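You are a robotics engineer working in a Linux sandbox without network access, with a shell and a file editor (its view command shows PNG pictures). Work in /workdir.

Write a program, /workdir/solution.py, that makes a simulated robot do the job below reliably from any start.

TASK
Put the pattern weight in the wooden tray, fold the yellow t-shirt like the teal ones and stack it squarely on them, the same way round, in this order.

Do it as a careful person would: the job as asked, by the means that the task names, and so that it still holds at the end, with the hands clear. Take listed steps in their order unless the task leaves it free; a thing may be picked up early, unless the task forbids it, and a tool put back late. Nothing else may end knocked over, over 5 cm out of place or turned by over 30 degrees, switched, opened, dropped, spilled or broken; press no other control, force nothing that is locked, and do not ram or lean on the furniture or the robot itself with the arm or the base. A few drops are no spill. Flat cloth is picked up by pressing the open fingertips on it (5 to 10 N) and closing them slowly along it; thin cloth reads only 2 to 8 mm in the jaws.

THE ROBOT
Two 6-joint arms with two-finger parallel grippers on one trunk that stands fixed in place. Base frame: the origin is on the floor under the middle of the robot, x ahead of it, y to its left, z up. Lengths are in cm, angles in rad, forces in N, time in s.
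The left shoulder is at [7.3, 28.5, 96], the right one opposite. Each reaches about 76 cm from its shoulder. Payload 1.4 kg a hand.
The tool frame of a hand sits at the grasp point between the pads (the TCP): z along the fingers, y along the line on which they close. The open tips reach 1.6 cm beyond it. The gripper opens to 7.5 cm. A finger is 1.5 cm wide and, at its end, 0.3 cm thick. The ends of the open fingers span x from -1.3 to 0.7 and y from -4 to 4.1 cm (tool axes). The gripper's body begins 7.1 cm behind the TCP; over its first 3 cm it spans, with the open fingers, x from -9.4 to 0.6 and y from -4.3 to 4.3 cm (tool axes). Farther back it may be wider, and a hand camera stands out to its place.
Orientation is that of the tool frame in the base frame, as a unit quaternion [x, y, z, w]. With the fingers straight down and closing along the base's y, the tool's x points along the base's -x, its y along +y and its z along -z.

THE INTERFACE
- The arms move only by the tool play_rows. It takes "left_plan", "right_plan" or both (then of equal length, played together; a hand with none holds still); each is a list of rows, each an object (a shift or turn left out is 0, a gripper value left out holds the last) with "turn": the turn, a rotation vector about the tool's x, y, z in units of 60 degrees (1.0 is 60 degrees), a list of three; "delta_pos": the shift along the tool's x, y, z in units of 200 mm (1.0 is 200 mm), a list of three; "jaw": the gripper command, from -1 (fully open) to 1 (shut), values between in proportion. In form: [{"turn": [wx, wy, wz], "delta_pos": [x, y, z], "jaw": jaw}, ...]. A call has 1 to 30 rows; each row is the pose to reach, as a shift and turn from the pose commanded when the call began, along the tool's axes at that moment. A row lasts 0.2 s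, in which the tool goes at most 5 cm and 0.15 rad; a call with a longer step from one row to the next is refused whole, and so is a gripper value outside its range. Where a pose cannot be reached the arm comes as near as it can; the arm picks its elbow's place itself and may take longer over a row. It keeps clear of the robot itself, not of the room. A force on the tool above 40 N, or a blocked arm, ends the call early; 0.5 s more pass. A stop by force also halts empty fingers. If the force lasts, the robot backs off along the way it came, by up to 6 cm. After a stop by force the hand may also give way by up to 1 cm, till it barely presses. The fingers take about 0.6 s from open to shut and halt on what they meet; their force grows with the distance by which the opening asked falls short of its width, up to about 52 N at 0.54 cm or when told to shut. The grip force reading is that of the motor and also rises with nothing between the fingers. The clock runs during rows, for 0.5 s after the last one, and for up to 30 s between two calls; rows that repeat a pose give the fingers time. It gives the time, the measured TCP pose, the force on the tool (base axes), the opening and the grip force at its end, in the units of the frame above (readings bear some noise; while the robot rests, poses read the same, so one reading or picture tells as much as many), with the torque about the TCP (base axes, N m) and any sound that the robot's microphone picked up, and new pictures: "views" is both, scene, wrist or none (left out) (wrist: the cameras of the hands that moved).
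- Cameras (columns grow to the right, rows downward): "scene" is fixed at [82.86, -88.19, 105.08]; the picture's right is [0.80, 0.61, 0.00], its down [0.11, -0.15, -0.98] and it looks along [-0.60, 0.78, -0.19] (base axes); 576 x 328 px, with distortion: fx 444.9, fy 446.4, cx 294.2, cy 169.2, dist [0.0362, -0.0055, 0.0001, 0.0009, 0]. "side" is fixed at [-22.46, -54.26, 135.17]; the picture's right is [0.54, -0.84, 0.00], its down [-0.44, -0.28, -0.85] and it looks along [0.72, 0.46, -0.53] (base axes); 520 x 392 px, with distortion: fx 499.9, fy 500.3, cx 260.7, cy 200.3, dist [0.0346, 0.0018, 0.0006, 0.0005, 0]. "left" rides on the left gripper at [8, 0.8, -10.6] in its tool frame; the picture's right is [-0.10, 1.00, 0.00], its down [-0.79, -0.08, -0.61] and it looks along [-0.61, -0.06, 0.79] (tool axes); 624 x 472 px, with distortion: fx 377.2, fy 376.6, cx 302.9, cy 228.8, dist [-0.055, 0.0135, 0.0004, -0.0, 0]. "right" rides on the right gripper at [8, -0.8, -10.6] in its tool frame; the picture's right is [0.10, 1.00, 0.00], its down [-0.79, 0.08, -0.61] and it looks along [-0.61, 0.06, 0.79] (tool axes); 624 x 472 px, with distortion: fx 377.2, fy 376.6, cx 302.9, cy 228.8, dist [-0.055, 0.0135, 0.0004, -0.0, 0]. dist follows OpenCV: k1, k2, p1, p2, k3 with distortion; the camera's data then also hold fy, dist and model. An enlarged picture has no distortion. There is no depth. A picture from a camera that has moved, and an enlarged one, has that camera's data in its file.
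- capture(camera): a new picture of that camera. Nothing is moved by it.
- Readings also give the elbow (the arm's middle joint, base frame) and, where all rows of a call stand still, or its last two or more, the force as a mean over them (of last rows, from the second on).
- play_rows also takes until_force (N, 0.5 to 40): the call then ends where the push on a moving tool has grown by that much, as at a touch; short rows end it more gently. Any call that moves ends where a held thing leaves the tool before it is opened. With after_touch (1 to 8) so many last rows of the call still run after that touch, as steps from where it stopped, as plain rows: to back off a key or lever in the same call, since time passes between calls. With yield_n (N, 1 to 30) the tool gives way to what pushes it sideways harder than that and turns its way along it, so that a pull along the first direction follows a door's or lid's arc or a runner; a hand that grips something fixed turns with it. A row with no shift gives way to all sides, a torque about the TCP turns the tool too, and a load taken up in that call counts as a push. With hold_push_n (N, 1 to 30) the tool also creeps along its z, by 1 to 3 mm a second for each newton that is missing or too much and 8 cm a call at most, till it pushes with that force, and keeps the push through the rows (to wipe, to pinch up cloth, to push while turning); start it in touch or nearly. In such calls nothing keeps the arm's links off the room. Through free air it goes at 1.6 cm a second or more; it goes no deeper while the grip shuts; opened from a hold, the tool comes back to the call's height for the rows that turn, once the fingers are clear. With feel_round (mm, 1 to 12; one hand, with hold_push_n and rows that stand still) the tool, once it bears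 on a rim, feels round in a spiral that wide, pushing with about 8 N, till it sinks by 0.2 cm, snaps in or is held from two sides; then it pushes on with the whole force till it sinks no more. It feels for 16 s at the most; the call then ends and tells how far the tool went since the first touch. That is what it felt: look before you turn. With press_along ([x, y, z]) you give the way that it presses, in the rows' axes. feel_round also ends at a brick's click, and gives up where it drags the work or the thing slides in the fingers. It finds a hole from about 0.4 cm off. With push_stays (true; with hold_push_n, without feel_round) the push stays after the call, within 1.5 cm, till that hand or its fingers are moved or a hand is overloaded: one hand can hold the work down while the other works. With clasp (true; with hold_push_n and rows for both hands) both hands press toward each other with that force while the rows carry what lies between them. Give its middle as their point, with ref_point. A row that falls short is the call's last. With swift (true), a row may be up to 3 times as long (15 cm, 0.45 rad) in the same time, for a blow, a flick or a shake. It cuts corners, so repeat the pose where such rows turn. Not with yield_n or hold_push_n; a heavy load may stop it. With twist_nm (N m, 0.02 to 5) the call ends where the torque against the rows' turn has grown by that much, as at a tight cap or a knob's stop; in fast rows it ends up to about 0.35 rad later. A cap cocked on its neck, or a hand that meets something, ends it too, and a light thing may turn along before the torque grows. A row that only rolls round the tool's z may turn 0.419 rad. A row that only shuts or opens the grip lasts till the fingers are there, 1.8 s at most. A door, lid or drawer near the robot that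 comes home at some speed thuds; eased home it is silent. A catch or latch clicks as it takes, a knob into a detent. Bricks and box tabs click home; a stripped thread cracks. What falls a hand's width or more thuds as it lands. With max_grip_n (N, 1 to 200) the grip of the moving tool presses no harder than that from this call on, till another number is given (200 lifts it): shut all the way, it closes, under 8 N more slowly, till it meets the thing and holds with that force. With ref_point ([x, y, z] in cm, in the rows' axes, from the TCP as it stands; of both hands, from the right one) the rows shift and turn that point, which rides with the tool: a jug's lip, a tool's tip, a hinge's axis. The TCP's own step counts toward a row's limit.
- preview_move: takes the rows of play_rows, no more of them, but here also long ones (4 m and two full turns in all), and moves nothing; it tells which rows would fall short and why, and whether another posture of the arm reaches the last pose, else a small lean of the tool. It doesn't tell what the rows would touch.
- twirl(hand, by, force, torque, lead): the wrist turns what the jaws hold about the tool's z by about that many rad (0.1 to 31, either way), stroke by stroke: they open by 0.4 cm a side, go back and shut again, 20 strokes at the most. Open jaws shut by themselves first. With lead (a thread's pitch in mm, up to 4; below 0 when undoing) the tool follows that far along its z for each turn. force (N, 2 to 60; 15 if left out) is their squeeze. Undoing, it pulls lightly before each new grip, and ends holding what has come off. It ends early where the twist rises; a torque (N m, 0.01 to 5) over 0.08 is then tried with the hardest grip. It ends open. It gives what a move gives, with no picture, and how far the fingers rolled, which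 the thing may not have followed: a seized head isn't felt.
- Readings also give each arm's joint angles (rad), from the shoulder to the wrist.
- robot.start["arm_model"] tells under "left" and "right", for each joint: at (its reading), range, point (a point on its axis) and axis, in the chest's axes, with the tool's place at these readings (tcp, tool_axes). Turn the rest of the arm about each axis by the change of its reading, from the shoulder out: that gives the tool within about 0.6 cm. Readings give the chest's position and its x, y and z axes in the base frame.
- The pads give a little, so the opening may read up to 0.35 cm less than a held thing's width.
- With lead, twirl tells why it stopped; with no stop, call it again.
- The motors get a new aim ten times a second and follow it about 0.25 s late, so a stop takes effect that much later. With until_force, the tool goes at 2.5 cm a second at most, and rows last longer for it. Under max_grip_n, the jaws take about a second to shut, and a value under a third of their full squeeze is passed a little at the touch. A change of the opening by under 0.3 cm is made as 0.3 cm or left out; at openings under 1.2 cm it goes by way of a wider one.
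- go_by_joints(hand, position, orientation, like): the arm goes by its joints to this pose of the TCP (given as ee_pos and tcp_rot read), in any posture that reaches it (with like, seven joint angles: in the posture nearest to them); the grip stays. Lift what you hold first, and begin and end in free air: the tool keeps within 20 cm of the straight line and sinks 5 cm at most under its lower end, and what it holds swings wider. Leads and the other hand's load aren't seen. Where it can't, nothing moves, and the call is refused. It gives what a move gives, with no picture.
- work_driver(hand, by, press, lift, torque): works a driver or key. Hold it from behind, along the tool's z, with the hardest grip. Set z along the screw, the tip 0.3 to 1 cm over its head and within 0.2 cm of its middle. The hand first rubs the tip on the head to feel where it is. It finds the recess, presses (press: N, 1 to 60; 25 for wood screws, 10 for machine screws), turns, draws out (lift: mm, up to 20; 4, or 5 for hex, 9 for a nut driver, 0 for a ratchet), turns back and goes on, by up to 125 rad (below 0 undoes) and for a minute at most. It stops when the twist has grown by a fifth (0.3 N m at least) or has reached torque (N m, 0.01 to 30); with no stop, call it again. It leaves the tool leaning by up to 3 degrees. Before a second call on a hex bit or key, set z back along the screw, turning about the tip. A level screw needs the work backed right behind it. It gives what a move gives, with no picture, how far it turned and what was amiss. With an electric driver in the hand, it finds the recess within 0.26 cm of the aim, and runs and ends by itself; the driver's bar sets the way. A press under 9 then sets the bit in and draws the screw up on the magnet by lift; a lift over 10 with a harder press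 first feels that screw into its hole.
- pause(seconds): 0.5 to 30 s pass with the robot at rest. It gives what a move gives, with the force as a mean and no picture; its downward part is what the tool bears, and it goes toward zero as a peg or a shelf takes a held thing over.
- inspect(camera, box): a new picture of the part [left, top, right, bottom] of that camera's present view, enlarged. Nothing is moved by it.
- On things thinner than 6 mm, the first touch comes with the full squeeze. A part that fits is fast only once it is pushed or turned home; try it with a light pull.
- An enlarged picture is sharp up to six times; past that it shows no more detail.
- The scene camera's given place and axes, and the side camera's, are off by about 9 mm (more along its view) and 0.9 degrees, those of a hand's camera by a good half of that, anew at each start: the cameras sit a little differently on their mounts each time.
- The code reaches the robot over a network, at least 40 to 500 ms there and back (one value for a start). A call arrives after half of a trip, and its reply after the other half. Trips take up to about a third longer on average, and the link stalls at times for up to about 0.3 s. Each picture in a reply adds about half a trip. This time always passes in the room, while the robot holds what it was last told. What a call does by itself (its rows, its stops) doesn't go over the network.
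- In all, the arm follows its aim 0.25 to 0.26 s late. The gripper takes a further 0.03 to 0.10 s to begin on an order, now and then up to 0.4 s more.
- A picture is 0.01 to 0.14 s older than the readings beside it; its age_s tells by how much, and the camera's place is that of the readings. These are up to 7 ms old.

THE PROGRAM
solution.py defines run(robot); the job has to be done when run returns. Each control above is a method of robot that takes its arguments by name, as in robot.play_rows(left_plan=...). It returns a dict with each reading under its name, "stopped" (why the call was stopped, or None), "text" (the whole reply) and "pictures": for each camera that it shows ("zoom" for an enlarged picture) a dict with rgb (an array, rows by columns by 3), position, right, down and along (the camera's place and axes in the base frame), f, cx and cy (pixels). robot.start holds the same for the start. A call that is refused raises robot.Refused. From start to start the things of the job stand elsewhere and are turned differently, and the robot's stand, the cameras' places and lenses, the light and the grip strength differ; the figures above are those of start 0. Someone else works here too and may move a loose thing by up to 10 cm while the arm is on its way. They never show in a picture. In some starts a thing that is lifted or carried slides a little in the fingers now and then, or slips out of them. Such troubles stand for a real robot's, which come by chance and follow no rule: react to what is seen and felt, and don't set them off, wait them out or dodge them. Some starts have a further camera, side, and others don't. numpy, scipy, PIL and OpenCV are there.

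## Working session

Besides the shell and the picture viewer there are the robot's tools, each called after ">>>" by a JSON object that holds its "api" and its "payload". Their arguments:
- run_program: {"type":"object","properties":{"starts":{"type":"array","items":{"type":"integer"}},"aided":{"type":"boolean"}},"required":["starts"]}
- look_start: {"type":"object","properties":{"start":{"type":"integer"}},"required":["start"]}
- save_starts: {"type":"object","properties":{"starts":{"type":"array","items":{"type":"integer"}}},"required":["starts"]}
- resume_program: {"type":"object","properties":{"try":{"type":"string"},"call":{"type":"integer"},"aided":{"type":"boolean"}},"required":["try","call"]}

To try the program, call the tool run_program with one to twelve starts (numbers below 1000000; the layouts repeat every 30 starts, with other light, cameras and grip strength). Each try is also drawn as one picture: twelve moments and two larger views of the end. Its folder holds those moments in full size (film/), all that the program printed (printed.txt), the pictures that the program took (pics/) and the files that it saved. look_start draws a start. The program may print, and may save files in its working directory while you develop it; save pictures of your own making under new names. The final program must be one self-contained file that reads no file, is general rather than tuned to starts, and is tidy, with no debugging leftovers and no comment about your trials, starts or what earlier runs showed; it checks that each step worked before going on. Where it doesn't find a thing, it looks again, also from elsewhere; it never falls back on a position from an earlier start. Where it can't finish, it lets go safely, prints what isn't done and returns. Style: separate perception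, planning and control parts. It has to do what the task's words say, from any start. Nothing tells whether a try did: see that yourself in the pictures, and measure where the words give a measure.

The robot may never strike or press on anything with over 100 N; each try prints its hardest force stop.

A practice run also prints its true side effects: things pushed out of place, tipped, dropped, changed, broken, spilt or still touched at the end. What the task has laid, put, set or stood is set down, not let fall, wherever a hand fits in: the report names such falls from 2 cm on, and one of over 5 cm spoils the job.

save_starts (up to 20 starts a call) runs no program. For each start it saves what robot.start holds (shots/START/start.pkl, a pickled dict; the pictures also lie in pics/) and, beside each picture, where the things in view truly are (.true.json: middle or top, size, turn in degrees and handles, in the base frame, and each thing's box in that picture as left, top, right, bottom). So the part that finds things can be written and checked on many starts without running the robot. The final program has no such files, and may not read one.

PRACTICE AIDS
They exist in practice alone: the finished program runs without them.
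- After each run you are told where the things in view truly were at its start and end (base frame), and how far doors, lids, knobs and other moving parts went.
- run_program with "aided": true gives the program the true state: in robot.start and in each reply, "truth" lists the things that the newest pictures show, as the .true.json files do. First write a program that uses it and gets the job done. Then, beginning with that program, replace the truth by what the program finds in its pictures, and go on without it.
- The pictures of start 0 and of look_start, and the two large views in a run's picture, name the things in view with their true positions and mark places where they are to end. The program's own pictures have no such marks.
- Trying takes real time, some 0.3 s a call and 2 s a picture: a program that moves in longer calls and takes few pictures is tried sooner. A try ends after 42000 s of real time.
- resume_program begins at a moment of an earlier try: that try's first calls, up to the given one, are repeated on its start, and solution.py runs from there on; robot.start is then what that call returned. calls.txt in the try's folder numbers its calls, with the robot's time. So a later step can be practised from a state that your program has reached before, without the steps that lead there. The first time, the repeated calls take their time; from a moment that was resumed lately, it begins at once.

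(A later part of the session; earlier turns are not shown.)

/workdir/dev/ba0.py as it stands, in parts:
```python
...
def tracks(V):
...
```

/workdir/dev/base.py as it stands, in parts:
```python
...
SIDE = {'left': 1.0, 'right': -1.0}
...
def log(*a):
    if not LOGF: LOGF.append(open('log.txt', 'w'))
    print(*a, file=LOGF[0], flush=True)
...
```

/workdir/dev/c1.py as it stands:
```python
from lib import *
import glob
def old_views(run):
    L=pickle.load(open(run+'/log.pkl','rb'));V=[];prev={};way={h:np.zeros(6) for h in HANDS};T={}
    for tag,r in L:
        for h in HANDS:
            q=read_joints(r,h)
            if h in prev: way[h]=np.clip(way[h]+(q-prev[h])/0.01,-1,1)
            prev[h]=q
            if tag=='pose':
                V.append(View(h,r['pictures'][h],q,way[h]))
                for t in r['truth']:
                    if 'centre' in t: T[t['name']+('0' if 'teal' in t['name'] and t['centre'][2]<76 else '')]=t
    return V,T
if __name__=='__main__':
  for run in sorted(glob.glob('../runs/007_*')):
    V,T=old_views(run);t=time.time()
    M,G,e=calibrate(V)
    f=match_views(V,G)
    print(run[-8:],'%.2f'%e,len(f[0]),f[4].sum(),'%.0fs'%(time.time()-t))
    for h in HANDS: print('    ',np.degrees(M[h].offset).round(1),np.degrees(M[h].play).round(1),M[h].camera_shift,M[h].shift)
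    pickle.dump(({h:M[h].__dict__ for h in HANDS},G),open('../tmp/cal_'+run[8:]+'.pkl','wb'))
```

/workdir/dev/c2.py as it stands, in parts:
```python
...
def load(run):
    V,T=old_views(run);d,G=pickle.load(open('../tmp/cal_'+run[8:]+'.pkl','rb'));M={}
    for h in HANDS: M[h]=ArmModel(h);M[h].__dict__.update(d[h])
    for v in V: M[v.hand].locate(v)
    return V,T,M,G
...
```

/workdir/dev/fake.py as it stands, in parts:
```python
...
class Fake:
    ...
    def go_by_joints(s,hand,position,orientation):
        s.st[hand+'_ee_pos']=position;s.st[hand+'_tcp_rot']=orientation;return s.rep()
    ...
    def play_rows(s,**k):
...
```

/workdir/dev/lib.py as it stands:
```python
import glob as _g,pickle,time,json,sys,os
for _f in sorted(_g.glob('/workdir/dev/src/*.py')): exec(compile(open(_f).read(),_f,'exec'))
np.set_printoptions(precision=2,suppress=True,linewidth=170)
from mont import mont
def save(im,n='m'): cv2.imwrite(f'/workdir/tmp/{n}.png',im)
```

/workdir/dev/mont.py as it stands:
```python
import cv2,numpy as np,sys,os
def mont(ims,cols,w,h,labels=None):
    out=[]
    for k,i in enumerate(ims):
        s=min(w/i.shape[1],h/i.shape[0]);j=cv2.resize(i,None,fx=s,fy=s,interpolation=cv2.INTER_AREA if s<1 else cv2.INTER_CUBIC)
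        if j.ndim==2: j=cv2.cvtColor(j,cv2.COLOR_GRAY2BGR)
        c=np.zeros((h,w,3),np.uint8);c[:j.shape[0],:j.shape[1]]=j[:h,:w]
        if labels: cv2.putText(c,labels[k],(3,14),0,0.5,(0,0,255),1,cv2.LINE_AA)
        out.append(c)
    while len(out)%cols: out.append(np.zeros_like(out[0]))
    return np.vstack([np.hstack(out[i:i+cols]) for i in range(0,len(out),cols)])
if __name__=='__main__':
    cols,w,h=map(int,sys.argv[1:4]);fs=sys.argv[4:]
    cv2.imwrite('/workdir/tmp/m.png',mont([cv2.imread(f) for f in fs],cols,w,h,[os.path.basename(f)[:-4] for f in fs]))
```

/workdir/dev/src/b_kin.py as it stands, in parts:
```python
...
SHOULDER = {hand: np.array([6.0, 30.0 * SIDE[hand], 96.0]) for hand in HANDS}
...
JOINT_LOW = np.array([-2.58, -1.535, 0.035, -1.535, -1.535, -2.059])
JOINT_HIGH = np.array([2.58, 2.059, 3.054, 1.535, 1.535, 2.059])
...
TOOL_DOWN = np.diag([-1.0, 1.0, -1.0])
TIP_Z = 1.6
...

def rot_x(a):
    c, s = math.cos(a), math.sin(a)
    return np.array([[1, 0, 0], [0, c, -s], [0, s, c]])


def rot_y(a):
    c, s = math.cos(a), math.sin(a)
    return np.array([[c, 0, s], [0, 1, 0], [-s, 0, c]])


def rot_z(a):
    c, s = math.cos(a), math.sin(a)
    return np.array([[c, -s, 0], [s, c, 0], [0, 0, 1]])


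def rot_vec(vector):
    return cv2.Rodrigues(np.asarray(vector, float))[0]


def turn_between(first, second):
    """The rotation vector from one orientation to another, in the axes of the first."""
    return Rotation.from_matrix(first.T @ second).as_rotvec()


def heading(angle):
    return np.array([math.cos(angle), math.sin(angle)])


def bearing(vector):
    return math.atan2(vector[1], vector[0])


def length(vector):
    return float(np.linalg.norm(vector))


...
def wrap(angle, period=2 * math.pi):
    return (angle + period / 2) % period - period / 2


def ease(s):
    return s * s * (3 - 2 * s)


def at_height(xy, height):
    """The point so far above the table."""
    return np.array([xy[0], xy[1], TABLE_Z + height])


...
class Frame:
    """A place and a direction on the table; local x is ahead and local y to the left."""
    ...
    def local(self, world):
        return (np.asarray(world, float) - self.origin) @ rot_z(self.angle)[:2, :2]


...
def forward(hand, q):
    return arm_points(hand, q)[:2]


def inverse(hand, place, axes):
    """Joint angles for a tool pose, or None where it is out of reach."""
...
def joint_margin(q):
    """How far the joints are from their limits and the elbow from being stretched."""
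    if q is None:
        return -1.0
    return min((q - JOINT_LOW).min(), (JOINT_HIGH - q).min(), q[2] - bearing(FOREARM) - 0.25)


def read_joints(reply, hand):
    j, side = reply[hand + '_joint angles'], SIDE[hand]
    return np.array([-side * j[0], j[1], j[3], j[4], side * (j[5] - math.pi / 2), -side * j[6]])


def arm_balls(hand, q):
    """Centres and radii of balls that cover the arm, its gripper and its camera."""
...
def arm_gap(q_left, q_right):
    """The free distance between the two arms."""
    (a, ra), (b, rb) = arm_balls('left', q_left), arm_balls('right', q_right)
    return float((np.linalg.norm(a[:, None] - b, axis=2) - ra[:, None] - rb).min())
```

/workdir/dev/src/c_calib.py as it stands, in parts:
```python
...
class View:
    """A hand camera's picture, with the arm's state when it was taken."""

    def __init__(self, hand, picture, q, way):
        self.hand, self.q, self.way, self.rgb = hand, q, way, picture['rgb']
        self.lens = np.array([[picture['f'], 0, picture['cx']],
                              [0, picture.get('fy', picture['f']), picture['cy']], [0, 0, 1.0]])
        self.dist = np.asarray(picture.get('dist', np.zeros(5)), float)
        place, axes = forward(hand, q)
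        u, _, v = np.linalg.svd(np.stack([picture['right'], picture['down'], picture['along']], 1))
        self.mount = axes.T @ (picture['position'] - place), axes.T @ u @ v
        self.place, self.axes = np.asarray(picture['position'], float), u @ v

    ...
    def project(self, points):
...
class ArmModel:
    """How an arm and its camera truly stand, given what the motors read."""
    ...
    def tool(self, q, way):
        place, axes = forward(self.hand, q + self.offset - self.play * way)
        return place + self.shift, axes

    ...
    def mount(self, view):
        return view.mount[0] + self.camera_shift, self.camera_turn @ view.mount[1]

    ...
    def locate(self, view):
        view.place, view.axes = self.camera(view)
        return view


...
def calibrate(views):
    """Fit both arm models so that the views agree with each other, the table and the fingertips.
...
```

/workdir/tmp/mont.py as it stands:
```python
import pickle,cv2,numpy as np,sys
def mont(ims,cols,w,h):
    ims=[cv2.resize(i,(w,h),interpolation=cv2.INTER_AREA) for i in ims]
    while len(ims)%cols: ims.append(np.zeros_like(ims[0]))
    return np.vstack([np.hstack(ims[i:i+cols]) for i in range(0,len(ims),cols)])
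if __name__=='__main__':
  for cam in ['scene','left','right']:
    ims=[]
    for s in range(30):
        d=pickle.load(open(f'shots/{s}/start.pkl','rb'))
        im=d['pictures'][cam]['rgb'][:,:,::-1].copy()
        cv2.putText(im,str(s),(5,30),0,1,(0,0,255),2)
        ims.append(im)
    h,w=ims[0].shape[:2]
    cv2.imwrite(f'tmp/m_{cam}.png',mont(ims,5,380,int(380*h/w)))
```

View /workdir/tmp/m.png

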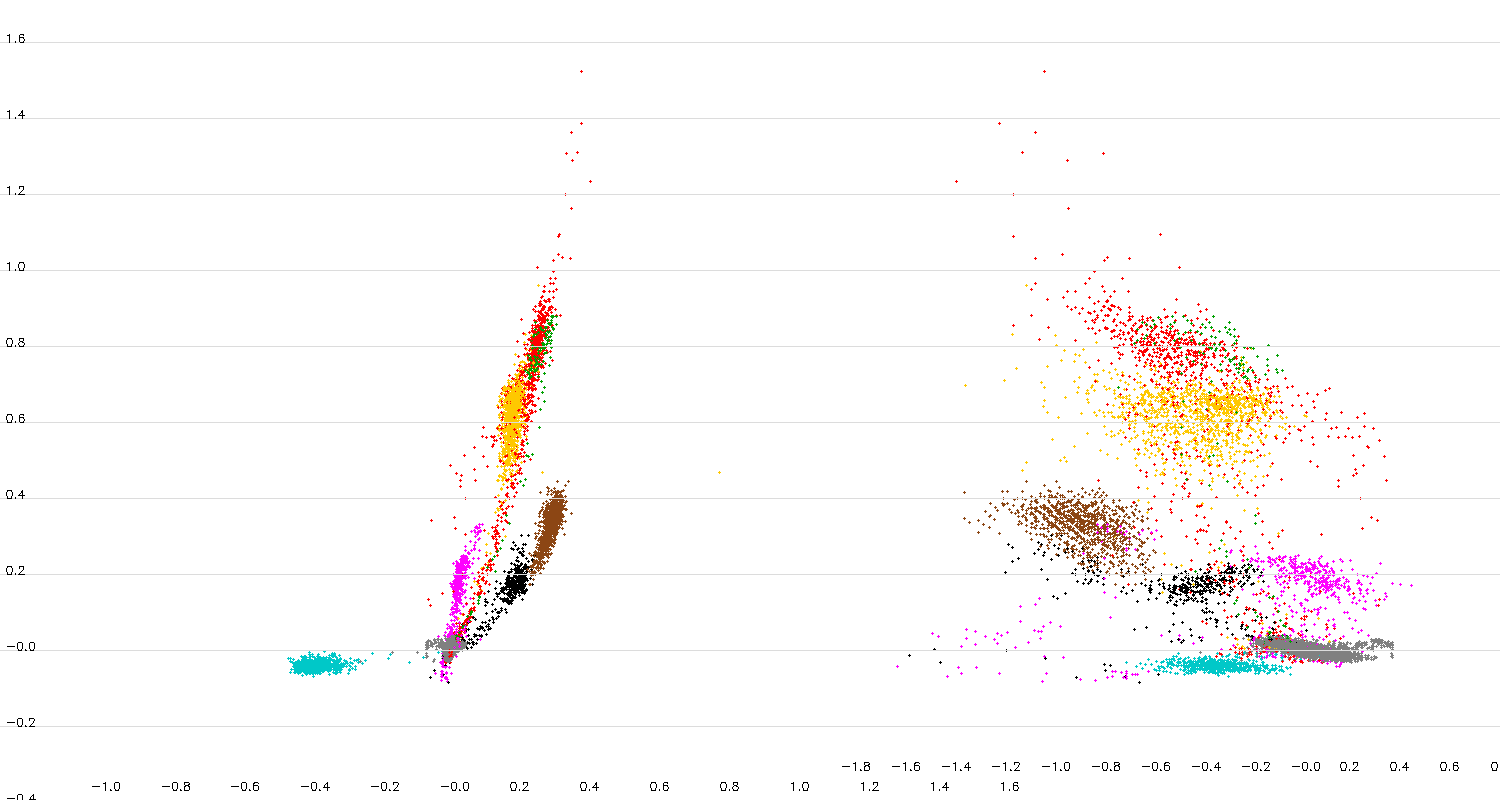

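```bash
cd /workdir/dev; cat > src/d_map.py <<'E'


# ======================================================================================
# Perception: the table seen from above, and the things on it
# ======================================================================================

def log_tones(rgb):
    """Per pixel: redness, yellowness and brightness, as logarithms."""
    red, green, blue = np.moveaxis(np.log(rgb.astype(np.float32) + 8), -1, 0)
    return np.stack([red - green, green - blue, green], -1)


def table_tone(views, gripper):
    """The commonest light colour in one camera's views, which is the table's."""
    pixels = np.vstack([view.rgb[::4, ::4][~gripper[::4, ::4]] for view in views])
    tones = log_tones(pixels[(pixels.max(1) < 250) & (pixels[:, 1] > 0.6 * np.median(pixels[:, 1]))])
    counts, reds, yellows = np.histogram2d(tones[:, 0], tones[:, 1], bins=100, range=[[-0.5, 0.7]] * 2)
    i, j = np.unravel_index(ndimage.gaussian_filter(counts, 1.5).argmax(), counts.shape)
    return np.median(tones[np.abs(tones[:, :2] - (reds[i], yellows[j])).max(1) < 0.05], axis=0)


def is_yellow(tones):
    red, yellow = tones[..., 0], tones[..., 1]
    return (yellow > 0.3) & (yellow > 1.8 * red) & ((yellow > 0.42) | (red > 0.085))


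def is_wood(tones):
    return (tones[..., 0] > 0.14) & (tones[..., 1] < 1.8 * tones[..., 0])


def is_teal(tones):
    return tones[..., 0] < -0.19


def is_bare(tones):
    return (np.abs(tones[..., 0]) < 0.09) & (tones[..., 1] < 0.35) & (tones[..., 2] > -1.0)


def disc(radius):
    size = 2 * int(round(radius)) + 1
    return cv2.getStructuringElement(cv2.MORPH_ELLIPSE, (size, size))


def opened(mask, radius):
    return cv2.morphologyEx(mask.astype(np.uint8), cv2.MORPH_OPEN, disc(radius)) > 0


def closed(mask, radius):
    return cv2.morphologyEx(mask.astype(np.uint8), cv2.MORPH_CLOSE, disc(radius)) > 0


def grown(mask, radius):
    return cv2.dilate(mask.astype(np.uint8), disc(radius)) > 0


def blobs(mask):
    """The connected parts of a mask with their holes filled, the largest first."""
    labels, _ = ndimage.label(mask)
    sizes = np.bincount(labels.ravel())[1:]
    return [ndimage.binary_fill_holes(labels == k + 1) for k in np.argsort(-sizes)[:12]]


class TableMap:
    """Views laid onto a level plane and merged; rows run against local x, columns against local y."""

    def __init__(self, views, frame, size, scale, height):
        self.views, self.frame, self.scale, self.height = views, frame, scale, height
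        self.shape = int(size[0] * scale), int(size[1] * scale)
        self.places = self.world(np.moveaxis(np.indices(self.shape), 0, -1))
        points = np.dstack([self.places, np.full(self.shape, TABLE_Z + height)])
        self.layers, self.weights = map(np.array, zip(*(self.lay(view, points) for view in views)))
        self.seen = self.weights.sum(0) > 0
        self.tones = np.dstack([weighted_median(self.layers[..., k], self.weights) for k in range(3)])
        self.tones[~self.seen] = (0, 0, -3)

    @staticmethod
    def lay(view, points):
        pixels = view.project(points).astype(np.float32)
        distance = np.linalg.norm(points - view.place, axis=-1)
        steep = (view.place[2] - points[..., 2]) / distance
        free = cv2.remap(view.free.astype(np.uint8), pixels, None, cv2.INTER_NEAREST)
        weight = free * np.clip(steep - 0.45, 0, 1) ** 2 * 50 / distance
        return cv2.remap(view.tones, pixels, None, cv2.INTER_LINEAR), weight.astype(np.float32)

    def world(self, cells):
        return self.frame.world((np.array(self.shape) / 2 - cells) / self.scale)

    def cells(self, places):
        return np.array(self.shape) / 2 - self.frame.local(places) * self.scale

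    def sample(self, image, places):
        cells = np.moveaxis(self.cells(places), -1, 0)
        return ndimage.map_coordinates(image.astype(np.float32), cells, order=1, mode='nearest')

    def area(self, mask):
        return mask.sum() / self.scale ** 2

    def depth(self, mask):
        """The distance from the mask's outline, positive inside it."""
        inside, outside = (cv2.distanceTransform(m.astype(np.uint8), cv2.DIST_L2, 0) for m in (mask, ~mask))
        return np.where(mask, inside - 0.5, 0.5 - outside) / self.scale

    def outline(self, mask):
        contours, _ = cv2.findContours(mask.astype(np.uint8), cv2.RETR_EXTERNAL, cv2.CHAIN_APPROX_NONE)
        return self.world(max(contours, key=len)[:, 0, ::-1])

    def covered(self, frame, size):
        """The cells within a rectangle."""
        return (np.abs(frame.local(self.places)) <= np.array(size) / 2).all(-1)


def weighted_median(values, weights):
    order = np.argsort(values, axis=0)
    share = np.cumsum(np.take_along_axis(weights, order, 0), axis=0)
    middle = np.argmax(share >= share[-1] / 2, axis=0)[None]
    return np.take_along_axis(values, np.take_along_axis(order, middle, 0), 0)[0]


@dataclass
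class Box:
    """A rectangle on the table: its middle and direction, and its length and width."""
    frame: Frame
    size: np.ndarray

    def corners(self):
        return self.frame.world(np.array([[1, 1], [1, -1], [-1, -1], [-1, 1]]) * self.size / 2)

    def distance(self, places):
        beyond = np.abs(self.frame.local(places)) - self.size / 2
        return np.linalg.norm(np.maximum(beyond, 0), axis=-1) + np.minimum(beyond.max(-1), 0)


def fit_box(outline):
    """The rectangle whose sides best follow an outline; its length is the longer side."""
    middle, size, angle = cv2.minAreaRect(outline.astype(np.float32))

    def box_of(v):
        return Box(Frame(v[:2], v[2]), v[3:])

    fits = [optimize.least_squares(lambda v: box_of(v).distance(outline), [*middle, math.radians(angle) + turn, *size],
                                   loss='cauchy', f_scale=0.3) for turn in (0.0, 0.4, -0.4)]
    box = box_of(min(fits, key=lambda fit: fit.cost).x)
    if box.size[1] > box.size[0]:
        box = Box(Frame(box.frame.origin, box.frame.angle + math.pi / 2), box.size[::-1])
    return box


def find_table(chart, anchor):
    """The table's top as a frame on its front edge that points away from the robot."""
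    bare = opened(is_bare(chart.tones), 2 * chart.scale)
    top = min(blobs(bare)[:3], key=lambda blob: -chart.sample(chart.depth(blob), anchor[None])[0])
    floor = grown(opened(is_wood(chart.tones) & ~top, 1.5 * chart.scale), 2 * chart.scale)
    edge = chart.outline(top)
    edge = edge[(chart.sample(floor, edge) > 0.5) & (np.linalg.norm(edge, axis=1) < 75)]
    angles = np.radians(np.arange(-70, 70, 0.5))
    votes = [np.histogram(edge @ heading(angle), bins=np.arange(-20, 60, 0.5))[0] for angle in angles]
    i, j = np.unravel_index(ndimage.gaussian_filter(np.array(votes, float), 1).argmax(), np.shape(votes))
    return Frame(heading(angles[i]) * (-19.75 + 0.5 * j), angles[i]), top


def find_tray(chart):
    """The dark wooden rectangle with bare table around it."""
    for blob in blobs(opened(is_wood(chart.tones) & (chart.tones[..., 2] < -0.4), 0.8 * chart.scale)):
        around = grown(blob, 3 * chart.scale) & ~grown(blob, chart.scale)
        if 120 < chart.area(blob) < 400 and is_bare(chart.tones)[around].mean() > 0.4:
            hull = cv2.convexHull(np.argwhere(blob)[:, ::-1].astype(np.int32))
            filled = cv2.fillConvexPoly(np.zeros(chart.shape, np.uint8), hull, 1)
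            box = fit_box(chart.outline(filled))
            if 8 < box.size[1] < 16 and 14 < box.size[0] < 24:
                return box
    return None


WEIGHT_RADIUS = 2.4


def find_weight(chart):
    """The middle of the round brass thing of the weight's size, or None."""
    red, yellow = chart.tones[..., 0], chart.tones[..., 1]
    brass = closed(is_yellow(chart.tones), 0.4 * chart.scale).astype(np.float32)
    reach = int(4 * chart.scale)
    radius = np.linalg.norm(np.indices((2 * reach + 1,) * 2) - reach, axis=0) / chart.scale

    def ring(image, inner, outer):
        band = ((radius >= inner) & (radius < outer)).astype(np.float32)
        return cv2.filter2D(image, -1, band / band.sum())

    rim = ring(brass, WEIGHT_RADIUS - 0.6, WEIGHT_RADIUS)
    score = rim + 0.5 * ring(brass, 0, WEIGHT_RADIUS - 0.6) - ring(brass, WEIGHT_RADIUS + 0.1, WEIGHT_RADIUS + 0.9)
    score[(ring(red + 0.5 * yellow, 0, 2.0) < 0.4) | (rim < 0.6)] = 0
    best = np.array(np.unravel_index(score.argmax(), score.shape))
    return chart.world(best) if score.max() > 0.95 else None


def find_teal(chart):
    found = blobs(opened(is_teal(chart.tones), 0.6 * chart.scale))
    return found[0] if found and chart.area(found[0]) > 200 else None


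def find_cloth(chart, leave_out=()):
    """The mask of the yellow shirt, or None."""
    yellow = is_yellow(chart.tones)
    for place, radius in leave_out:
        yellow &= np.linalg.norm(chart.places - place, axis=-1) > radius
    found = blobs(opened(closed(yellow, 0.3 * chart.scale), 0.4 * chart.scale))
    return found[0] if found and chart.area(found[0]) > 120 else None
E
cat > c4.py <<'E'
from c2 import *
def prep(V,G):
    for h in HANDS:
        w=table_tone([v for v in V if v.hand==h],G[h])
        for v in V:
            if v.hand==h: v.tones=log_tones(v.rgb)-w.astype(np.float32);v.free=~grown(G[h],7)
def rgb_of(t):
    g=t[...,2];return np.clip(np.exp(np.stack([g-t[...,1],g,g+t[...,0]],-1))*190-8,0,255).astype(np.uint8)
def poly(im,ch,P,col,closed=True,k=1): cv2.polylines(im,[np.round(ch.cells(P)[:,::-1]*k).astype(np.int32)],closed,col,1,cv2.LINE_AA)
if __name__=='__main__':
  ims=[];lab=[]
  for run in sorted(glob.glob('../runs/007_*')):
    V,T,M,G=load(run);prep(V,G);t0=time.time()
    ch=TableMap(V,Frame(np.array([50.,-8]),0),(96,156),3,1.0)
    w=find_weight(ch);tr=find_tray(ch);te=find_teal(ch);cl=find_cloth(ch,[(w,2.8)])
    tb,top=find_table(ch,ch.places[cl].mean(0))
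    g=lambda n:np.array(T[n]['centre'][:2])
    pc=TableMap(V,Frame(ch.places[te].mean(0),0),(32,32),8,3.0);pb=fit_box(pc.outline(find_teal(pc)))
    print(run[-8:],'w',w-g('pattern weight'),'tray',tr and (tr.frame.origin-g('wooden tray'),tr.size),'pile',pb.frame.origin-g('folded teal t-shirt'),pb.size,round(wrap(math.degrees(pb.frame.angle)-T['folded teal t-shirt']['yaw']-90,180),1),'edge',tb.local(g('wooden tray')),round(math.degrees(tb.angle),1),'%.1fs'%(time.time()-t0),T.get('beeswax',{}).get('size'))
    im=rgb_of(pc.tones);poly(im,pc,pb.corners(),(0,0,255));ims.append(im);lab.append(run[-8:])
  save(mont(ims,6,256,256,lab))
E
python3 c4.py | sed 's/array//g'
```

```text
7_start0 w [-0.73  1.43] tray (([-0.8 ,  0.34]), ([18.86, 11.66])) pile [-0.52  2.28] [17.86 16.85] 0.1 edge [22.46 11.63] 1.0 0.7s None
7_start1 w [-0.27  1.13] tray (([-0.63,  0.34]), ([18.58, 11.65])) pile [-0.88  2.78] [17.45 17.12] 0.2 edge [22.05 16.71] 1.0 0.6s None
_start17 w [-1.63  0.13] tray (([-1.77, -0.55]), ([18.76, 12.4 ])) pile [-2.07  0.62] [18.17 17.75] -1.3 edge [22.81 47.91] -45.5 0.6s None
_start18 w [-1.3  0.7] tray (([-1.11, -0.13]), ([18.86, 11.91])) pile [-1.81  1.79] [17.75 17.22] -0.1 edge [22.86 12.06] 0.5 0.5s None
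_start23 w [-0.03 -0.2 ] tray (([ 1.84, -0.1 ]), ([14.54, 12.05])) pile [-2.27 -0.43] [18.2  17.18] -1.0 edge [20.62 23.66] 43.5 0.6s None
_start27 w [-0.7  0.5] tray (([-1.46, -0.5 ]), ([18.9 , 11.99])) pile [-1.5  1.5] [17.76 16.9 ] -0.2 edge [23.08 37.02] 0.5 0.6s None
_start28 w [-1.27  1.47] tray (([-0.67,  0.32]), ([18.65, 11.63])) pile [-1.57  2.37] [17.53 17.26] -1.3 edge [22.36 12.06] 0.5 0.6s None
_start29 w [-1.23  0.23] tray (([-1.  , -0.33]), ([18.65, 11.66])) pile [-1.05  1.07] [17.83 17.37] -0.5 edge [22.4  17.06] 0.5 0.6s None
7_start4 w [-1.9  -1.23] tray (([0.67, 1.01]), ([14.85, 12.4 ])) pile [-3.28 -0.72] [17.7  17.69] 0.1 edge [22.32 23.27] 44.0 0.6s None
7_start6 w [-1.9  0.1] tray (([-1.5, -0. ]), ([18.97, 12.16])) pile [-2.59  0.53] [17.97 16.67] -2.5 edge [23.46 32.94] -0.5 0.6s None
7_start7 w [0.1  0.93] tray (([  -2.08, -107.18]), ([23.48, 11.98])) pile [-0.23  1.18] [18.54 16.31] 1.9 edge [20.51 27.8 ] -0.5 0.6s [4.2, 4.2, 2.3]
7_start9 w [2.27 0.77] tray (([-26.17, -70.92]), ([23.4 , 12.96])) pile [1.91 1.29] [18.22 17.53] -0.4 edge [18.6 17.8] -0.5 0.6s [4.2, 4.2, 2.3]
```

View /workdir/tmp/m.png

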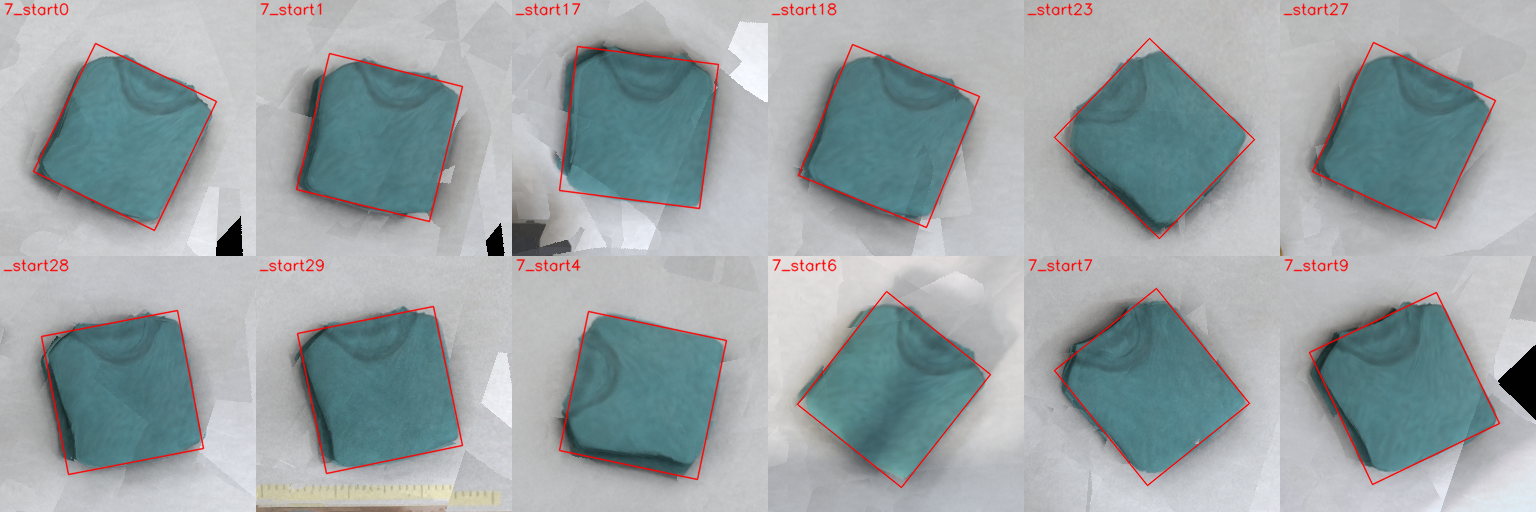

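```bash
cd /workdir/dev; python3 - <<'E'
s=open('src/d_map.py').read()
s=s.replace('''def find_tray(chart):
    """The dark wooden rectangle with bare table around it."""
    for blob in blobs(opened(is_wood(chart.tones) & (chart.tones[..., 2] < -0.4), 0.8 * chart.scale)):
''','''def find_tray(chart, table):
    """The dark wooden rectangle with bare table around it."""
    wood = is_wood(chart.tones) & (chart.tones[..., 2] < -0.4) & (table.local(chart.places)[..., 0] > 1)
    for blob in blobs(opened(wood, 0.8 * chart.scale)):
''')
s=s.replace("if 120 < chart.area(blob) < 400 and is_bare(chart.tones)[around].mean() > 0.4:","if 100 < chart.area(blob) < 320 and is_bare(chart.tones)[around].mean() > 0.4:")
s=s.replace("if 8 < box.size[1] < 16 and 14 < box.size[0] < 24:","if 8 < box.size[1] < 16 and 11 < box.size[0] < 23:")
s=s.replace('''    top = min(blobs(bare)[:3], key=lambda blob: -chart.sample(chart.depth(blob), anchor[None])[0])
''','''    top = max(blobs(bare)[:3], key=lambda blob: chart.sample(chart.depth(blob), anchor[None])[0])
''').replace("angles[i]), top","angles[i])")
s=s.replace('''class TableMap:
''','''class Eyes:
    """Turns raw views into located ones, with colours relative to the table and the robot masked out."""

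    def __init__(self, views):
        self.models, self.grippers, self.misfit = calibrate(views)
        self.whites = {hand: table_tone([view for view in views if view.hand == hand], self.grippers[hand])
                       for hand in HANDS}
        self.mounts = {view.hand: self.models[view.hand].mount(view) for view in views}
        self.lenses = {view.hand: view.lens for view in views}

    def prepare(self, view):
        self.models[view.hand].locate(view)
        view.tones = log_tones(view.rgb) - self.whites[view.hand]
        hidden = grown(self.grippers[view.hand], 7).astype(np.uint8)
        other = other_hand(view.hand)
        for centre, radius in zip(*arm_balls(other, view.other_q + self.models[other].offset)):
            ahead = (centre - view.place) @ view.axes[:, 2]
            if ahead > radius:
                cv2.circle(hidden, view.project(centre).astype(int).tolist(), int(view.lens[0, 0] * (radius + 2) / ahead), 1, -1)
        view.free = hidden == 0
        return view


class TableMap:
''')
open('src/d_map.py','w').write(s)
s=open('src/c_calib.py').read()
s=s.replace('''    def __init__(self, hand, picture, q, way):
        self.hand, self.q, self.way, self.rgb = hand, q, way, picture['rgb']
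''','''    def __init__(self, hand, picture, q, way, other_q):
        self.hand, self.q, self.way, self.other_q, self.rgb = hand, q, way, other_q, picture['rgb']
        self.tones = self.free = None
''')
open('src/c_calib.py','w').write(s)
s=open('src/b_kin.py').read()
s=s.replace('''def rot_x(a):''','''def other_hand(hand):
    return 'right' if hand == 'left' else 'left'


def rot_x(a):''')
open('src/b_kin.py','w').write(s)
E
cat > src/f_plan.py <<'E'


# ======================================================================================
# Planning: tool poses, paths and viewpoints
# ======================================================================================

class Unfinished(Exception):
    """A step of the job cannot be done."""


def mirrored(hand, degrees):
    """Joint angles from a posture given for both arms alike, with the azimuth counted inward."""
    side = SIDE[hand]
    return np.radians(degrees) * (-side, 1, 1, 1, side, side)


REST = (0, -25, 118, 70, 0, 0)
SURVEY = (((20, 20, 90, 65, 0, 0), (-20, 20, 90, 65, 0, 0)),
          ((60, 20, 100, 80, 60, 35), (-40, 20, 70, 80, 0, 105)),
          ((70, 0, 85, 80, 40, 105), (-30, 0, 95, 80, 45, 80)),
          ((35, 35, 70, 75, -10, -50), (-40, 0, 85, 80, -20, -105)),
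          ((35, 20, 60, 80, -40, -105), (-35, 0, 100, 80, -50, -70)),
          ((10, 10, 65, 80, -55, -105), (-20, 0, 70, 80, -60, -105)),
          ((-10, 0, 100, 80, -20, -105), (20, 20, 60, 80, -40, -105)),
          ((-5, 10, 100, 60, -30, -70), (20, 35, 70, 75, -10, -50)),
          ((15, 45, 55, 55, 15, 20), (50, 20, 100, 80, 55, 45)),
          ((5, 0, 100, 80, 0, 0), (65, 0, 85, 80, 50, 105)),
          ((28, 0, 100, 80, 40, 70), (15, 45, 55, 55, 15, 20)))
MAX_TILT = math.radians(42)


@dataclass
class Pose:
    """Where the fingertips are and how the tool is turned.

    The fingers lean by tilt toward the direction yaw; they close across it, and level unless there is a lean.
    """
    tip: np.ndarray
    yaw: float
    tilt: float
    lean: float = 0.0

    def axes(self):
        return rot_z(self.yaw) @ rot_y(-self.tilt) @ TOOL_DOWN @ rot_x(self.lean)

    def moved(self, shift):
        return Pose(self.tip + shift, self.yaw, self.tilt, self.lean)

    def toward(self, other, share):
        return Pose(*(a + share * (b - a) for a, b in zip(vars(self).values(), vars(other).values())))


class Reach:
    """Finds joint angles and tool orientations for the calibrated arms."""

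    def __init__(self, models):
        self.models = models

    def joints(self, hand, pose):
        axes = pose.axes()
        return self.models[hand].joints(pose.tip - TIP_Z * axes[:, 2], axes)

    def margin(self, hand, pose):
        return joint_margin(self.joints(hand, pose))

    @staticmethod
    def outward(hand, place):
        return bearing(place[:2] - SHOULDER[hand][:2])

    def upright(self, hand, tip, yaw=None, rises=(0.0,), least=0.0, most=MAX_TILT):
        """The least tilted pose at this place that can also be raised by the given heights, or None."""
        yaw = self.outward(hand, tip) if yaw is None else yaw
        for tilt in np.arange(least, most + 1e-6, 0.02):
            pose = Pose(np.array(tip, float), yaw, tilt)
            if all(self.margin(hand, pose.moved(rise * UP)) > 0.07 for rise in rises):
                return pose
        return None

    def across(self, hand, tip, closing, rises=(0.0,), slack=0.5):
        """An upright pose whose fingers close along this direction, give or take the slack, or None."""
        outward = self.outward(hand, tip)
        nearest = outward + wrap(closing + math.pi / 2 - outward, math.pi)
        options = []
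        for turn in np.linspace(0, 1, 6) * np.clip(outward - nearest, -slack, slack):
            pose = self.upright(hand, tip, nearest + turn, rises)
            if pose:
                options.append((pose.tilt + 0.7 * abs(turn), pose))
        return min(options, key=lambda option: option[0])[1] if options else None

    def eased(self, hand, pose):
        """Joint angles for a pose in free air, with the tool turned as little as it takes to get there."""
        outward = pose.yaw + wrap(self.outward(hand, pose.tip) - pose.yaw)
        for share in np.linspace(0, 1, 41):
            q = self.joints(hand, pose.toward(Pose(pose.tip, outward, max(pose.tilt, 1.5)), share))
            if joint_margin(q) > 0.03:
                return q
        raise Unfinished(f'the {hand} hand cannot reach {np.round(pose.tip)}')


def lowest_point(hand, q):
    centres, radii = arm_balls(hand, q)
    return (centres[:, 2] - radii).min() - TABLE_Z


def joint_path(starts, goals, clearance):
    """An eased path of joint angles per hand, raised where it would dip toward the table."""
    steps = 2
    for hand, goal in goals.items():
        way = length(forward(hand, goal)[0] - forward(hand, starts[hand])[0])
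        steps = max(steps, math.ceil(way / 6), math.ceil(length(goal - starts[hand]) / 0.24))
    paths = {}
    for hand, goal in goals.items():
        floor = min(clearance, lowest_point(hand, goal), lowest_point(hand, starts[hand]))
        paths[hand] = []
        for i in range(steps):
            q = starts[hand] + ease((i + 1) / steps) * (goal - starts[hand])
            for _ in range(30):
                if lowest_point(hand, q) > floor - 0.01:
                    break
                q = q - (0, 0.015, 0.005, 0, 0, 0)
            paths[hand].append(q)
    return paths


def least_gap(starts, paths):
    steps = len(next(iter(paths.values())))
    return min(arm_gap(*(paths[hand][i] if hand in paths else starts[hand] for hand in HANDS)) for i in range(steps))


class Viewpoints:
    """Chooses arm postures from which the hand cameras see given places well."""

    def __init__(self, eyes, allowed):
        self.eyes, self.options = eyes, []
        rests = {hand: mirrored(hand, REST) for hand in HANDS}
        postures = itertools.product(range(-50, 81, 10), ((0, 65), (0, 85), (0, 100), (20, 50), (20, 70), (20, 90), (40, 40), (40, 60), (55, 35)),
                                     (60, 80), range(-60, 61, 20), (-105, -70, -35, 0, 35, 70, 105))
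        for (azimuth, arm, *wrist), hand in itertools.product(postures, HANDS):
            q = mirrored(hand, (azimuth, *arm, *wrist))
            place, axes = eyes.models[hand].tool(q, 0)
            shift, turn = eyes.mounts[hand]
            if (axes @ turn)[2, 2] < -0.8 and place[2] > TABLE_Z + 18 and allowed(arm_balls(hand, q)[0][10:]):
                if arm_gap(*{**rests, hand: q}.values()) > 5:
                    self.options.append((hand, q, place + axes @ shift, axes @ turn))
        self.places, self.axes = (np.array([option[i] for option in self.options]) for i in (2, 3))
        self.is_left = np.array([option[0] == 'left' for option in self.options])

    def quality(self, points):
        """How well each option sees each point, from 0 to 1."""
        offsets = points - self.places[:, None]
        local, distance = offsets @ self.axes, np.linalg.norm(offsets, axis=-1)
        visible = np.zeros(distance.shape, bool)
        for hand, own in zip(HANDS, (self.is_left, ~self.is_left)):
            free = np.pad(~grown(self.eyes.grippers[hand], 16)[10:-10, 10:-10], 10)
            pixels = (local[own] / np.maximum(local[own][..., 2:], 1e-3)) @ self.eyes.lenses[hand].T
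            visible[own] = free[np.clip(pixels[..., 1], 0, free.shape[0] - 1).astype(int),
                                np.clip(pixels[..., 0], 0, free.shape[1] - 1).astype(int)]
        return visible * np.clip((-offsets[..., 2] / distance - 0.6) / 0.4, 0, 1) * np.minimum(1, 42 / distance)

    def choose(self, centre, radius, count, hands=HANDS):
        """So many postures, from different places, that together cover this disc on the table."""
        grid = np.array(list(itertools.product(np.linspace(-1, 1, 13), repeat=2)))
        points = np.array([at_height(centre + radius * g, 1.0) for g in grid if length(g) <= 1.01])
        quality = self.quality(points) * np.array([option[0] in hands for option in self.options])[:, None]
        covered, fresh, chosen = np.zeros(len(points)), np.ones(len(quality)), []
        for _ in range(count):
            best = int(np.argmax(fresh * ((1 - np.exp(-1.5 * quality)) @ np.exp(-1.5 * covered))))
            covered += quality[best]
            fresh *= np.clip(np.linalg.norm(self.places - self.places[best], axis=1) / 9, 0, 1)
            chosen.append(self.options[best][:2])
        return chosen
E
cat > src/g_ctrl.py <<'E'


# ======================================================================================
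# Control: moving the arms
# ======================================================================================

class Blocked(Exception):
    """The robot stopped a move early."""


class Arms:
    """Plays paths of joint angles, making up for the joints' friction and the wrists' slowness."""
    FRICTION = np.radians([0.38, 1.2, 1.0, 0.9, 0.68, 0.6])
    LEAD = np.array([0.0, 0.0, 0.0, 0.8, 0.6, 0.7])

    def __init__(self, robot):
        self.robot, self.reply = robot, robot.start
        self.reach = Reach({hand: ArmModel(hand) for hand in HANDS})
        self.q = {hand: read_joints(self.reply, hand) for hand in HANDS}
        self.aim, self.sent, self.pose = dict(self.q), {}, {}
        self.way = {hand: np.zeros(6) for hand in HANDS}
        self.drive = {hand: np.zeros(6) for hand in HANDS}
        self.friction = {hand: self.FRICTION.copy() for hand in HANDS}

    def take(self, reply):
        self.reply = reply
        for hand in HANDS:
            q = read_joints(reply, hand)
            self.way[hand] = np.clip(self.way[hand] + (q - self.q[hand]) / 0.01, -1, 1)
            self.q[hand] = q

    def anchor(self, hand):
        """Give the hand a known command, a little above where it is."""
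        place, axes = forward(hand, self.q[hand])
        for rise, tilt in itertools.product((1.0, 3.0, 0.0), (0.04, 0.2, -0.1)):
            goal = place + rise * UP, rot_z(self.q[hand][0]) @ rot_y(-tilt) @ rot_z(-self.q[hand][0]) @ axes
            q = inverse(hand, *goal)
            if joint_margin(q) > 0.01:
                self.take(self.robot.go_by_joints(hand=hand, position=goal[0].tolist(),
                                                  orientation=Rotation.from_matrix(goal[1]).as_quat().tolist()))
                self.sent[hand], self.aim[hand], self.drive[hand] = goal, q, np.zeros(6)
                return
        raise Unfinished(f'the {hand} arm is stuck at its limits')

    def tip(self, hand):
        place, axes = self.reach.models[hand].tool(self.q[hand], self.way[hand])
        return place + TIP_Z * axes[:, 2]

    def opening(self, hand):
        return self.reply[hand + '_gripper_width']

    def commands(self, hand, path):
        """The joint angles to ask for so that the arm follows this path."""
        before, asked = self.aim[hand], []
        drive = self.drive[hand]
        for q, after in zip(path, path[1:] + path[-1:]):
            drive = np.clip(drive + (q - before) / 0.005, -1, 1)
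            wanted = q + drive * self.friction[hand] + self.LEAD * np.clip(after - q, -0.2, 0.2)
            asked.append(np.clip(wanted, JOINT_LOW + (0, 0, 0.35, 0, 0, 0) + 0.01, JOINT_HIGH - 0.01))
            before = q
        self.aim[hand], self.drive[hand] = path[-1], drive
        return asked

    def play(self, paths, openings=None, settle=0, **options):
        """Follow a list of joint angles per hand, one for each row; openings gives the jaws' gap per row."""
        paths = {hand: list(path) + [path[-1]] * settle for hand, path in paths.items()}
        asked = {hand: [forward(hand, q) for q in self.commands(hand, path)] for hand, path in paths.items()}
        rows, before = [], {hand: self.sent[hand] for hand in paths}
        for i in range(len(next(iter(paths.values())))):
            steps = {hand: (asked[hand][i][0] - before[hand][0], turn_between(before[hand][1], asked[hand][i][1])) for hand in paths}
            parts = max(max(math.ceil(length(shift) / 14.5), math.ceil(length(turn) / 0.43), 1) for shift, turn in steps.values())
            for share in np.arange(1, parts + 1) / parts:
                poses = {hand: (before[hand][0] + share * shift, before[hand][1] @ rot_vec(share * turn))
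                         for hand, (shift, turn) in steps.items()}
                rows.append((poses, openings[i] if openings and i < len(openings) else None))
            before = rows[-1][0]
        for first in range(0, len(rows), 30):
            last = first + 30 >= len(rows)
            self.send(rows[first:first + 30], {key: value for key, value in options.items() if last or key != 'views'})

    def send(self, rows, options):
        plans = {}
        for hand in rows[0][0]:
            place, axes = self.sent[hand]
            plan = plans[hand + '_plan'] = []
            for poses, opening in rows:
                plan.append({'delta_pos': ((poses[hand][0] - place) @ axes / 20).tolist(),
                             'turn': (turn_between(axes, poses[hand][1]) / (math.pi / 3)).tolist()})
                if opening is not None:
                    plan[-1]['jaw'] = 1 - 2 * float(opening) / JAW_OPEN
        self.take(self.robot.play_rows(**plans, swift=True, **options))
        self.sent.update(rows[-1][0])
        if self.reply['stopped']:
            why = self.reply['stopped']
            for hand in rows[0][0]:
                self.anchor(hand)
            raise Blocked(why)

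    def learn_friction(self):
        """After a long move that has settled: shift the friction estimates by part of what is left over."""
        for hand in HANDS:
            left_over = (self.aim[hand] - self.q[hand]) * np.trunc(self.drive[hand])
            self.friction[hand] = np.clip(self.friction[hand] + 0.25 * np.clip(left_over, -0.008, 0.008),
                                          0.4 * self.FRICTION, 1.8 * self.FRICTION)

    def travel(self, goals, opening=None, clearance=10.0, **options):
        """Go through free air to these joint angles, one arm after the other where they would meet."""
        orders = [[goals]] + [[{hand: goals[hand]} for hand in order] for order in itertools.permutations(goals)]
        plans = []
        for order in orders:
            now, legs, gap = dict(self.aim), [], 3.0
            for leg in order:
                legs.append(joint_path(now, leg, clearance))
                gap = min(gap, least_gap(now, legs[-1]))
                now.update(leg)
            plans.append((gap, legs))
        for paths in max(plans, key=lambda plan: plan[0])[1]:
            self.play(paths, [opening], **options)

    def go(self, poses, opening=None, **options):
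        """Travel to these poses."""
        self.travel({hand: self.reach.eased(hand, pose) for hand, pose in poses.items()}, opening, **options)
        self.pose.update(poses)

    def follow(self, tracks, openings=None, **options):
        """Pass through a list of poses per hand, one for each row."""
        self.play({hand: [self.reach.eased(hand, pose) for pose in track] for hand, track in tracks.items()}, openings, **options)
        self.pose.update({hand: track[-1] for hand, track in tracks.items()})

    def slide(self, poses, speed=20.0, opening=None, **options):
        """Move in a straight line to these poses."""
        way = max(max(length(pose.tip - self.pose[hand].tip), 20 * length(turn_between(pose.axes(), self.pose[hand].axes())))
                  for hand, pose in poses.items())
        steps = max(2, math.ceil(way / speed / 0.2))
        self.follow({hand: straight(self.pose[hand], pose, steps) for hand, pose in poses.items()}, [opening], **options)

    def shift(self, hands, shift, speed=20.0, **options):
        self.slide({hand: self.pose[hand].moved(shift) for hand in hands}, speed, **options)

    def jaws(self, hands, opening, **options):
        self.play({hand: [self.aim[hand]] for hand in hands}, [opening], **options)

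    def rest(self, hands=HANDS, opening=JAW_OPEN):
        goals = {hand: mirrored(hand, REST) for hand in hands}
        goals = {hand: q for hand, q in goals.items() if length(q - self.aim[hand]) > 0.02}
        if goals:
            self.travel(goals, opening)

    def view(self, hand):
        return View(hand, self.reply['pictures'][hand], self.q[hand], self.way[hand], self.q[other_hand(hand)])


def straight(start, end, steps):
    return [start.toward(end, ease((i + 1) / steps)) for i in range(steps)]
E
cat > src/h_job.py <<'E'


# ======================================================================================
# The job
# ======================================================================================

class Bench:
    """The robot at its table: looks around, and knows where the things last stood."""

    def __init__(self, robot):
        self.arms = Arms(robot)
        self.eyes = self.reach = self.viewpoints = None
        self.table = self.tray = self.pile = self.weight = self.cloth = None

    def survey(self):
        """Look over the whole table, calibrate the arms on these pictures and find the things."""
        arms, views = self.arms, []
        for hand in HANDS:
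            arms.anchor(hand)
        for postures in SURVEY:
            arms.travel({hand: mirrored(hand, posture) for hand, posture in zip(HANDS, postures)},
                        JAW_OPEN, settle=4, views='wrist')
            arms.learn_friction()
            views += [arms.view(hand) for hand in HANDS]
        arms.rest()
        self.settle_in(views)

    def settle_in(self, views):
        self.eyes = Eyes(views)
        self.reach = self.arms.reach = Reach(self.eyes.models)
        chart = TableMap([self.eyes.prepare(view) for view in views], Frame(np.array([50.0, -8.0]), 0.0), (96, 156), 3, 1.0)
        self.weight = find_weight(chart)
        cloth, teal = find_cloth(chart, [(self.weight, WEIGHT_RADIUS + 0.5)]), find_teal(chart)
        self.cloth = chart.places[cloth].mean(0)
        self.table = find_table(chart, self.cloth)
        self.tray = find_tray(chart, self.table)
        self.pile = fit_box(chart.outline(teal))
        self.viewpoints = Viewpoints(self.eyes, self.has_room)

    def has_room(self, points):
        """Whether these points of a hand stay over the part of the table that is in use, and off the trunk."""
        local = self.table.local(points[:, :2])
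        ends = self.table.local([self.tray.frame.origin, self.pile.frame.origin])[:, 1]
        return bool(local[:, 0].max() < 55 and ends.min() - 30 < local[:, 1].min() and local[:, 1].max() < ends.max() + 20
                    and points[:, 0].min() > 14)

    def photograph(self, centre, radius, count, hands=HANDS):
        """Views of a disc on the table, taken with one hand at a time."""
        chosen, views = self.viewpoints.choose(centre, radius, count, hands), []
        for hand in sorted(hands, key=lambda hand: -length(self.arms.aim[hand] - mirrored(hand, REST))):
            postures = [q for who, q in chosen if who == hand]
            while postures:
                self.arms.rest([other for other in hands if other != hand])
                postures.sort(key=lambda q: length(q - self.arms.aim[hand]))
                self.arms.travel({hand: postures.pop(0)}, JAW_OPEN, settle=4, views='wrist')
                views.append(self.eyes.prepare(self.arms.view(hand)))
        return views

    def chart(self, centre, radius, count, height, scale=5, hands=HANDS):
        views = self.photograph(centre, radius, count, hands)
        return TableMap(views, Frame(np.array(centre, float), self.table.angle), (2 * radius + 12,) * 2, scale, height)
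E
cat > t1.py <<'E'
from lib import *
for h in HANDS: print(forward(h,mirrored(h,REST)),arm_balls(h,mirrored(h,REST))[0][10:].min(0),lowest_point(h,mirrored(h,REST)))
prev=None
for pr in SURVEY:
    q={h:mirrored(h,a) for h,a in zip(HANDS,pr)}
    if prev:
        p=joint_path(prev,q,10);print(len(p['left']),round(least_gap(prev,p)),[round(lowest_point(h,q[h])) for h in HANDS],max((arm_balls('left',x)[0][:,1]+arm_balls('left',x)[1]).max() for x in p['left']).round(),max(arm_balls(h,q[h])[0][:,0].max() for h in HANDS).round())
    prev=q
E
python3 t1.py
```

```text
(array([ 24.44,  30.  , 100.37]), array([[-0.96,  0.  ,  0.29],
       [ 0.  ,  1.  ,  0.  ],
       [-0.29,  0.  , -0.96]])) [ 13.57  25.   100.85] 17.0
(array([ 24.44, -30.  , 100.37]), array([[-0.96,  0.  ,  0.29],
       [ 0.  ,  1.  ,  0.  ],
       [-0.29,  0.  , -0.96]])) [ 13.57 -35.   100.85] 17.0
8 26 [17, 17] 34.0 40.0
6 25 [17, 17] 33.0 31.0
15 25 [17, 17] 34.0 41.0
5 25 [17, 17] 34.0 39.0
4 26 [17, 17] 35.0 43.0
5 21 [17, 17] 40.0 46.0
5 19 [17, 17] 40.0 48.0
9 16 [17, 17] 37.0 59.0
6 16 [17, 17] 36.0 34.0
9 18 [17, 17] 37.0 59.0
```

```bash
cd /workdir/dev; sed -i 's/V.append(View(h,r\[.pictures.\]\[h\],q,way\[h\]))/V.append(View(h,r["pictures"][h],q,way[h],read_joints(r,other_hand(h))))/' c1.py; cat > t2.py <<'E'
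from c2 import *
ims=[]
for run in ('../runs/007_start9','../runs/007_start7','../runs/007_start29'):
    V,T,M,G=load(run);c=np.array(T['pattern weight']['centre']);o=[]
    for v in V:
        u=v.project(c).astype(int)
        if 30<u[0]<594 and 30<u[1]<440 and not G[v.hand][u[1]-20:u[1]+20,u[0]-20:u[0]+20].any():
            d=length(c-v.place);r=int(377*5/d)
            if u.min()>r: o.append(((v.place[2]-74)/d*d**0.7,v.rgb[u[1]-r:u[1]+r,u[0]-r:u[0]+r,::-1]))
    ims+=[x[1] for x in sorted(o,key=lambda x:x[0])[:2]]
save(mont(ims,6,250,250))
E
python3 t2.py
```

```text
(no output)
```

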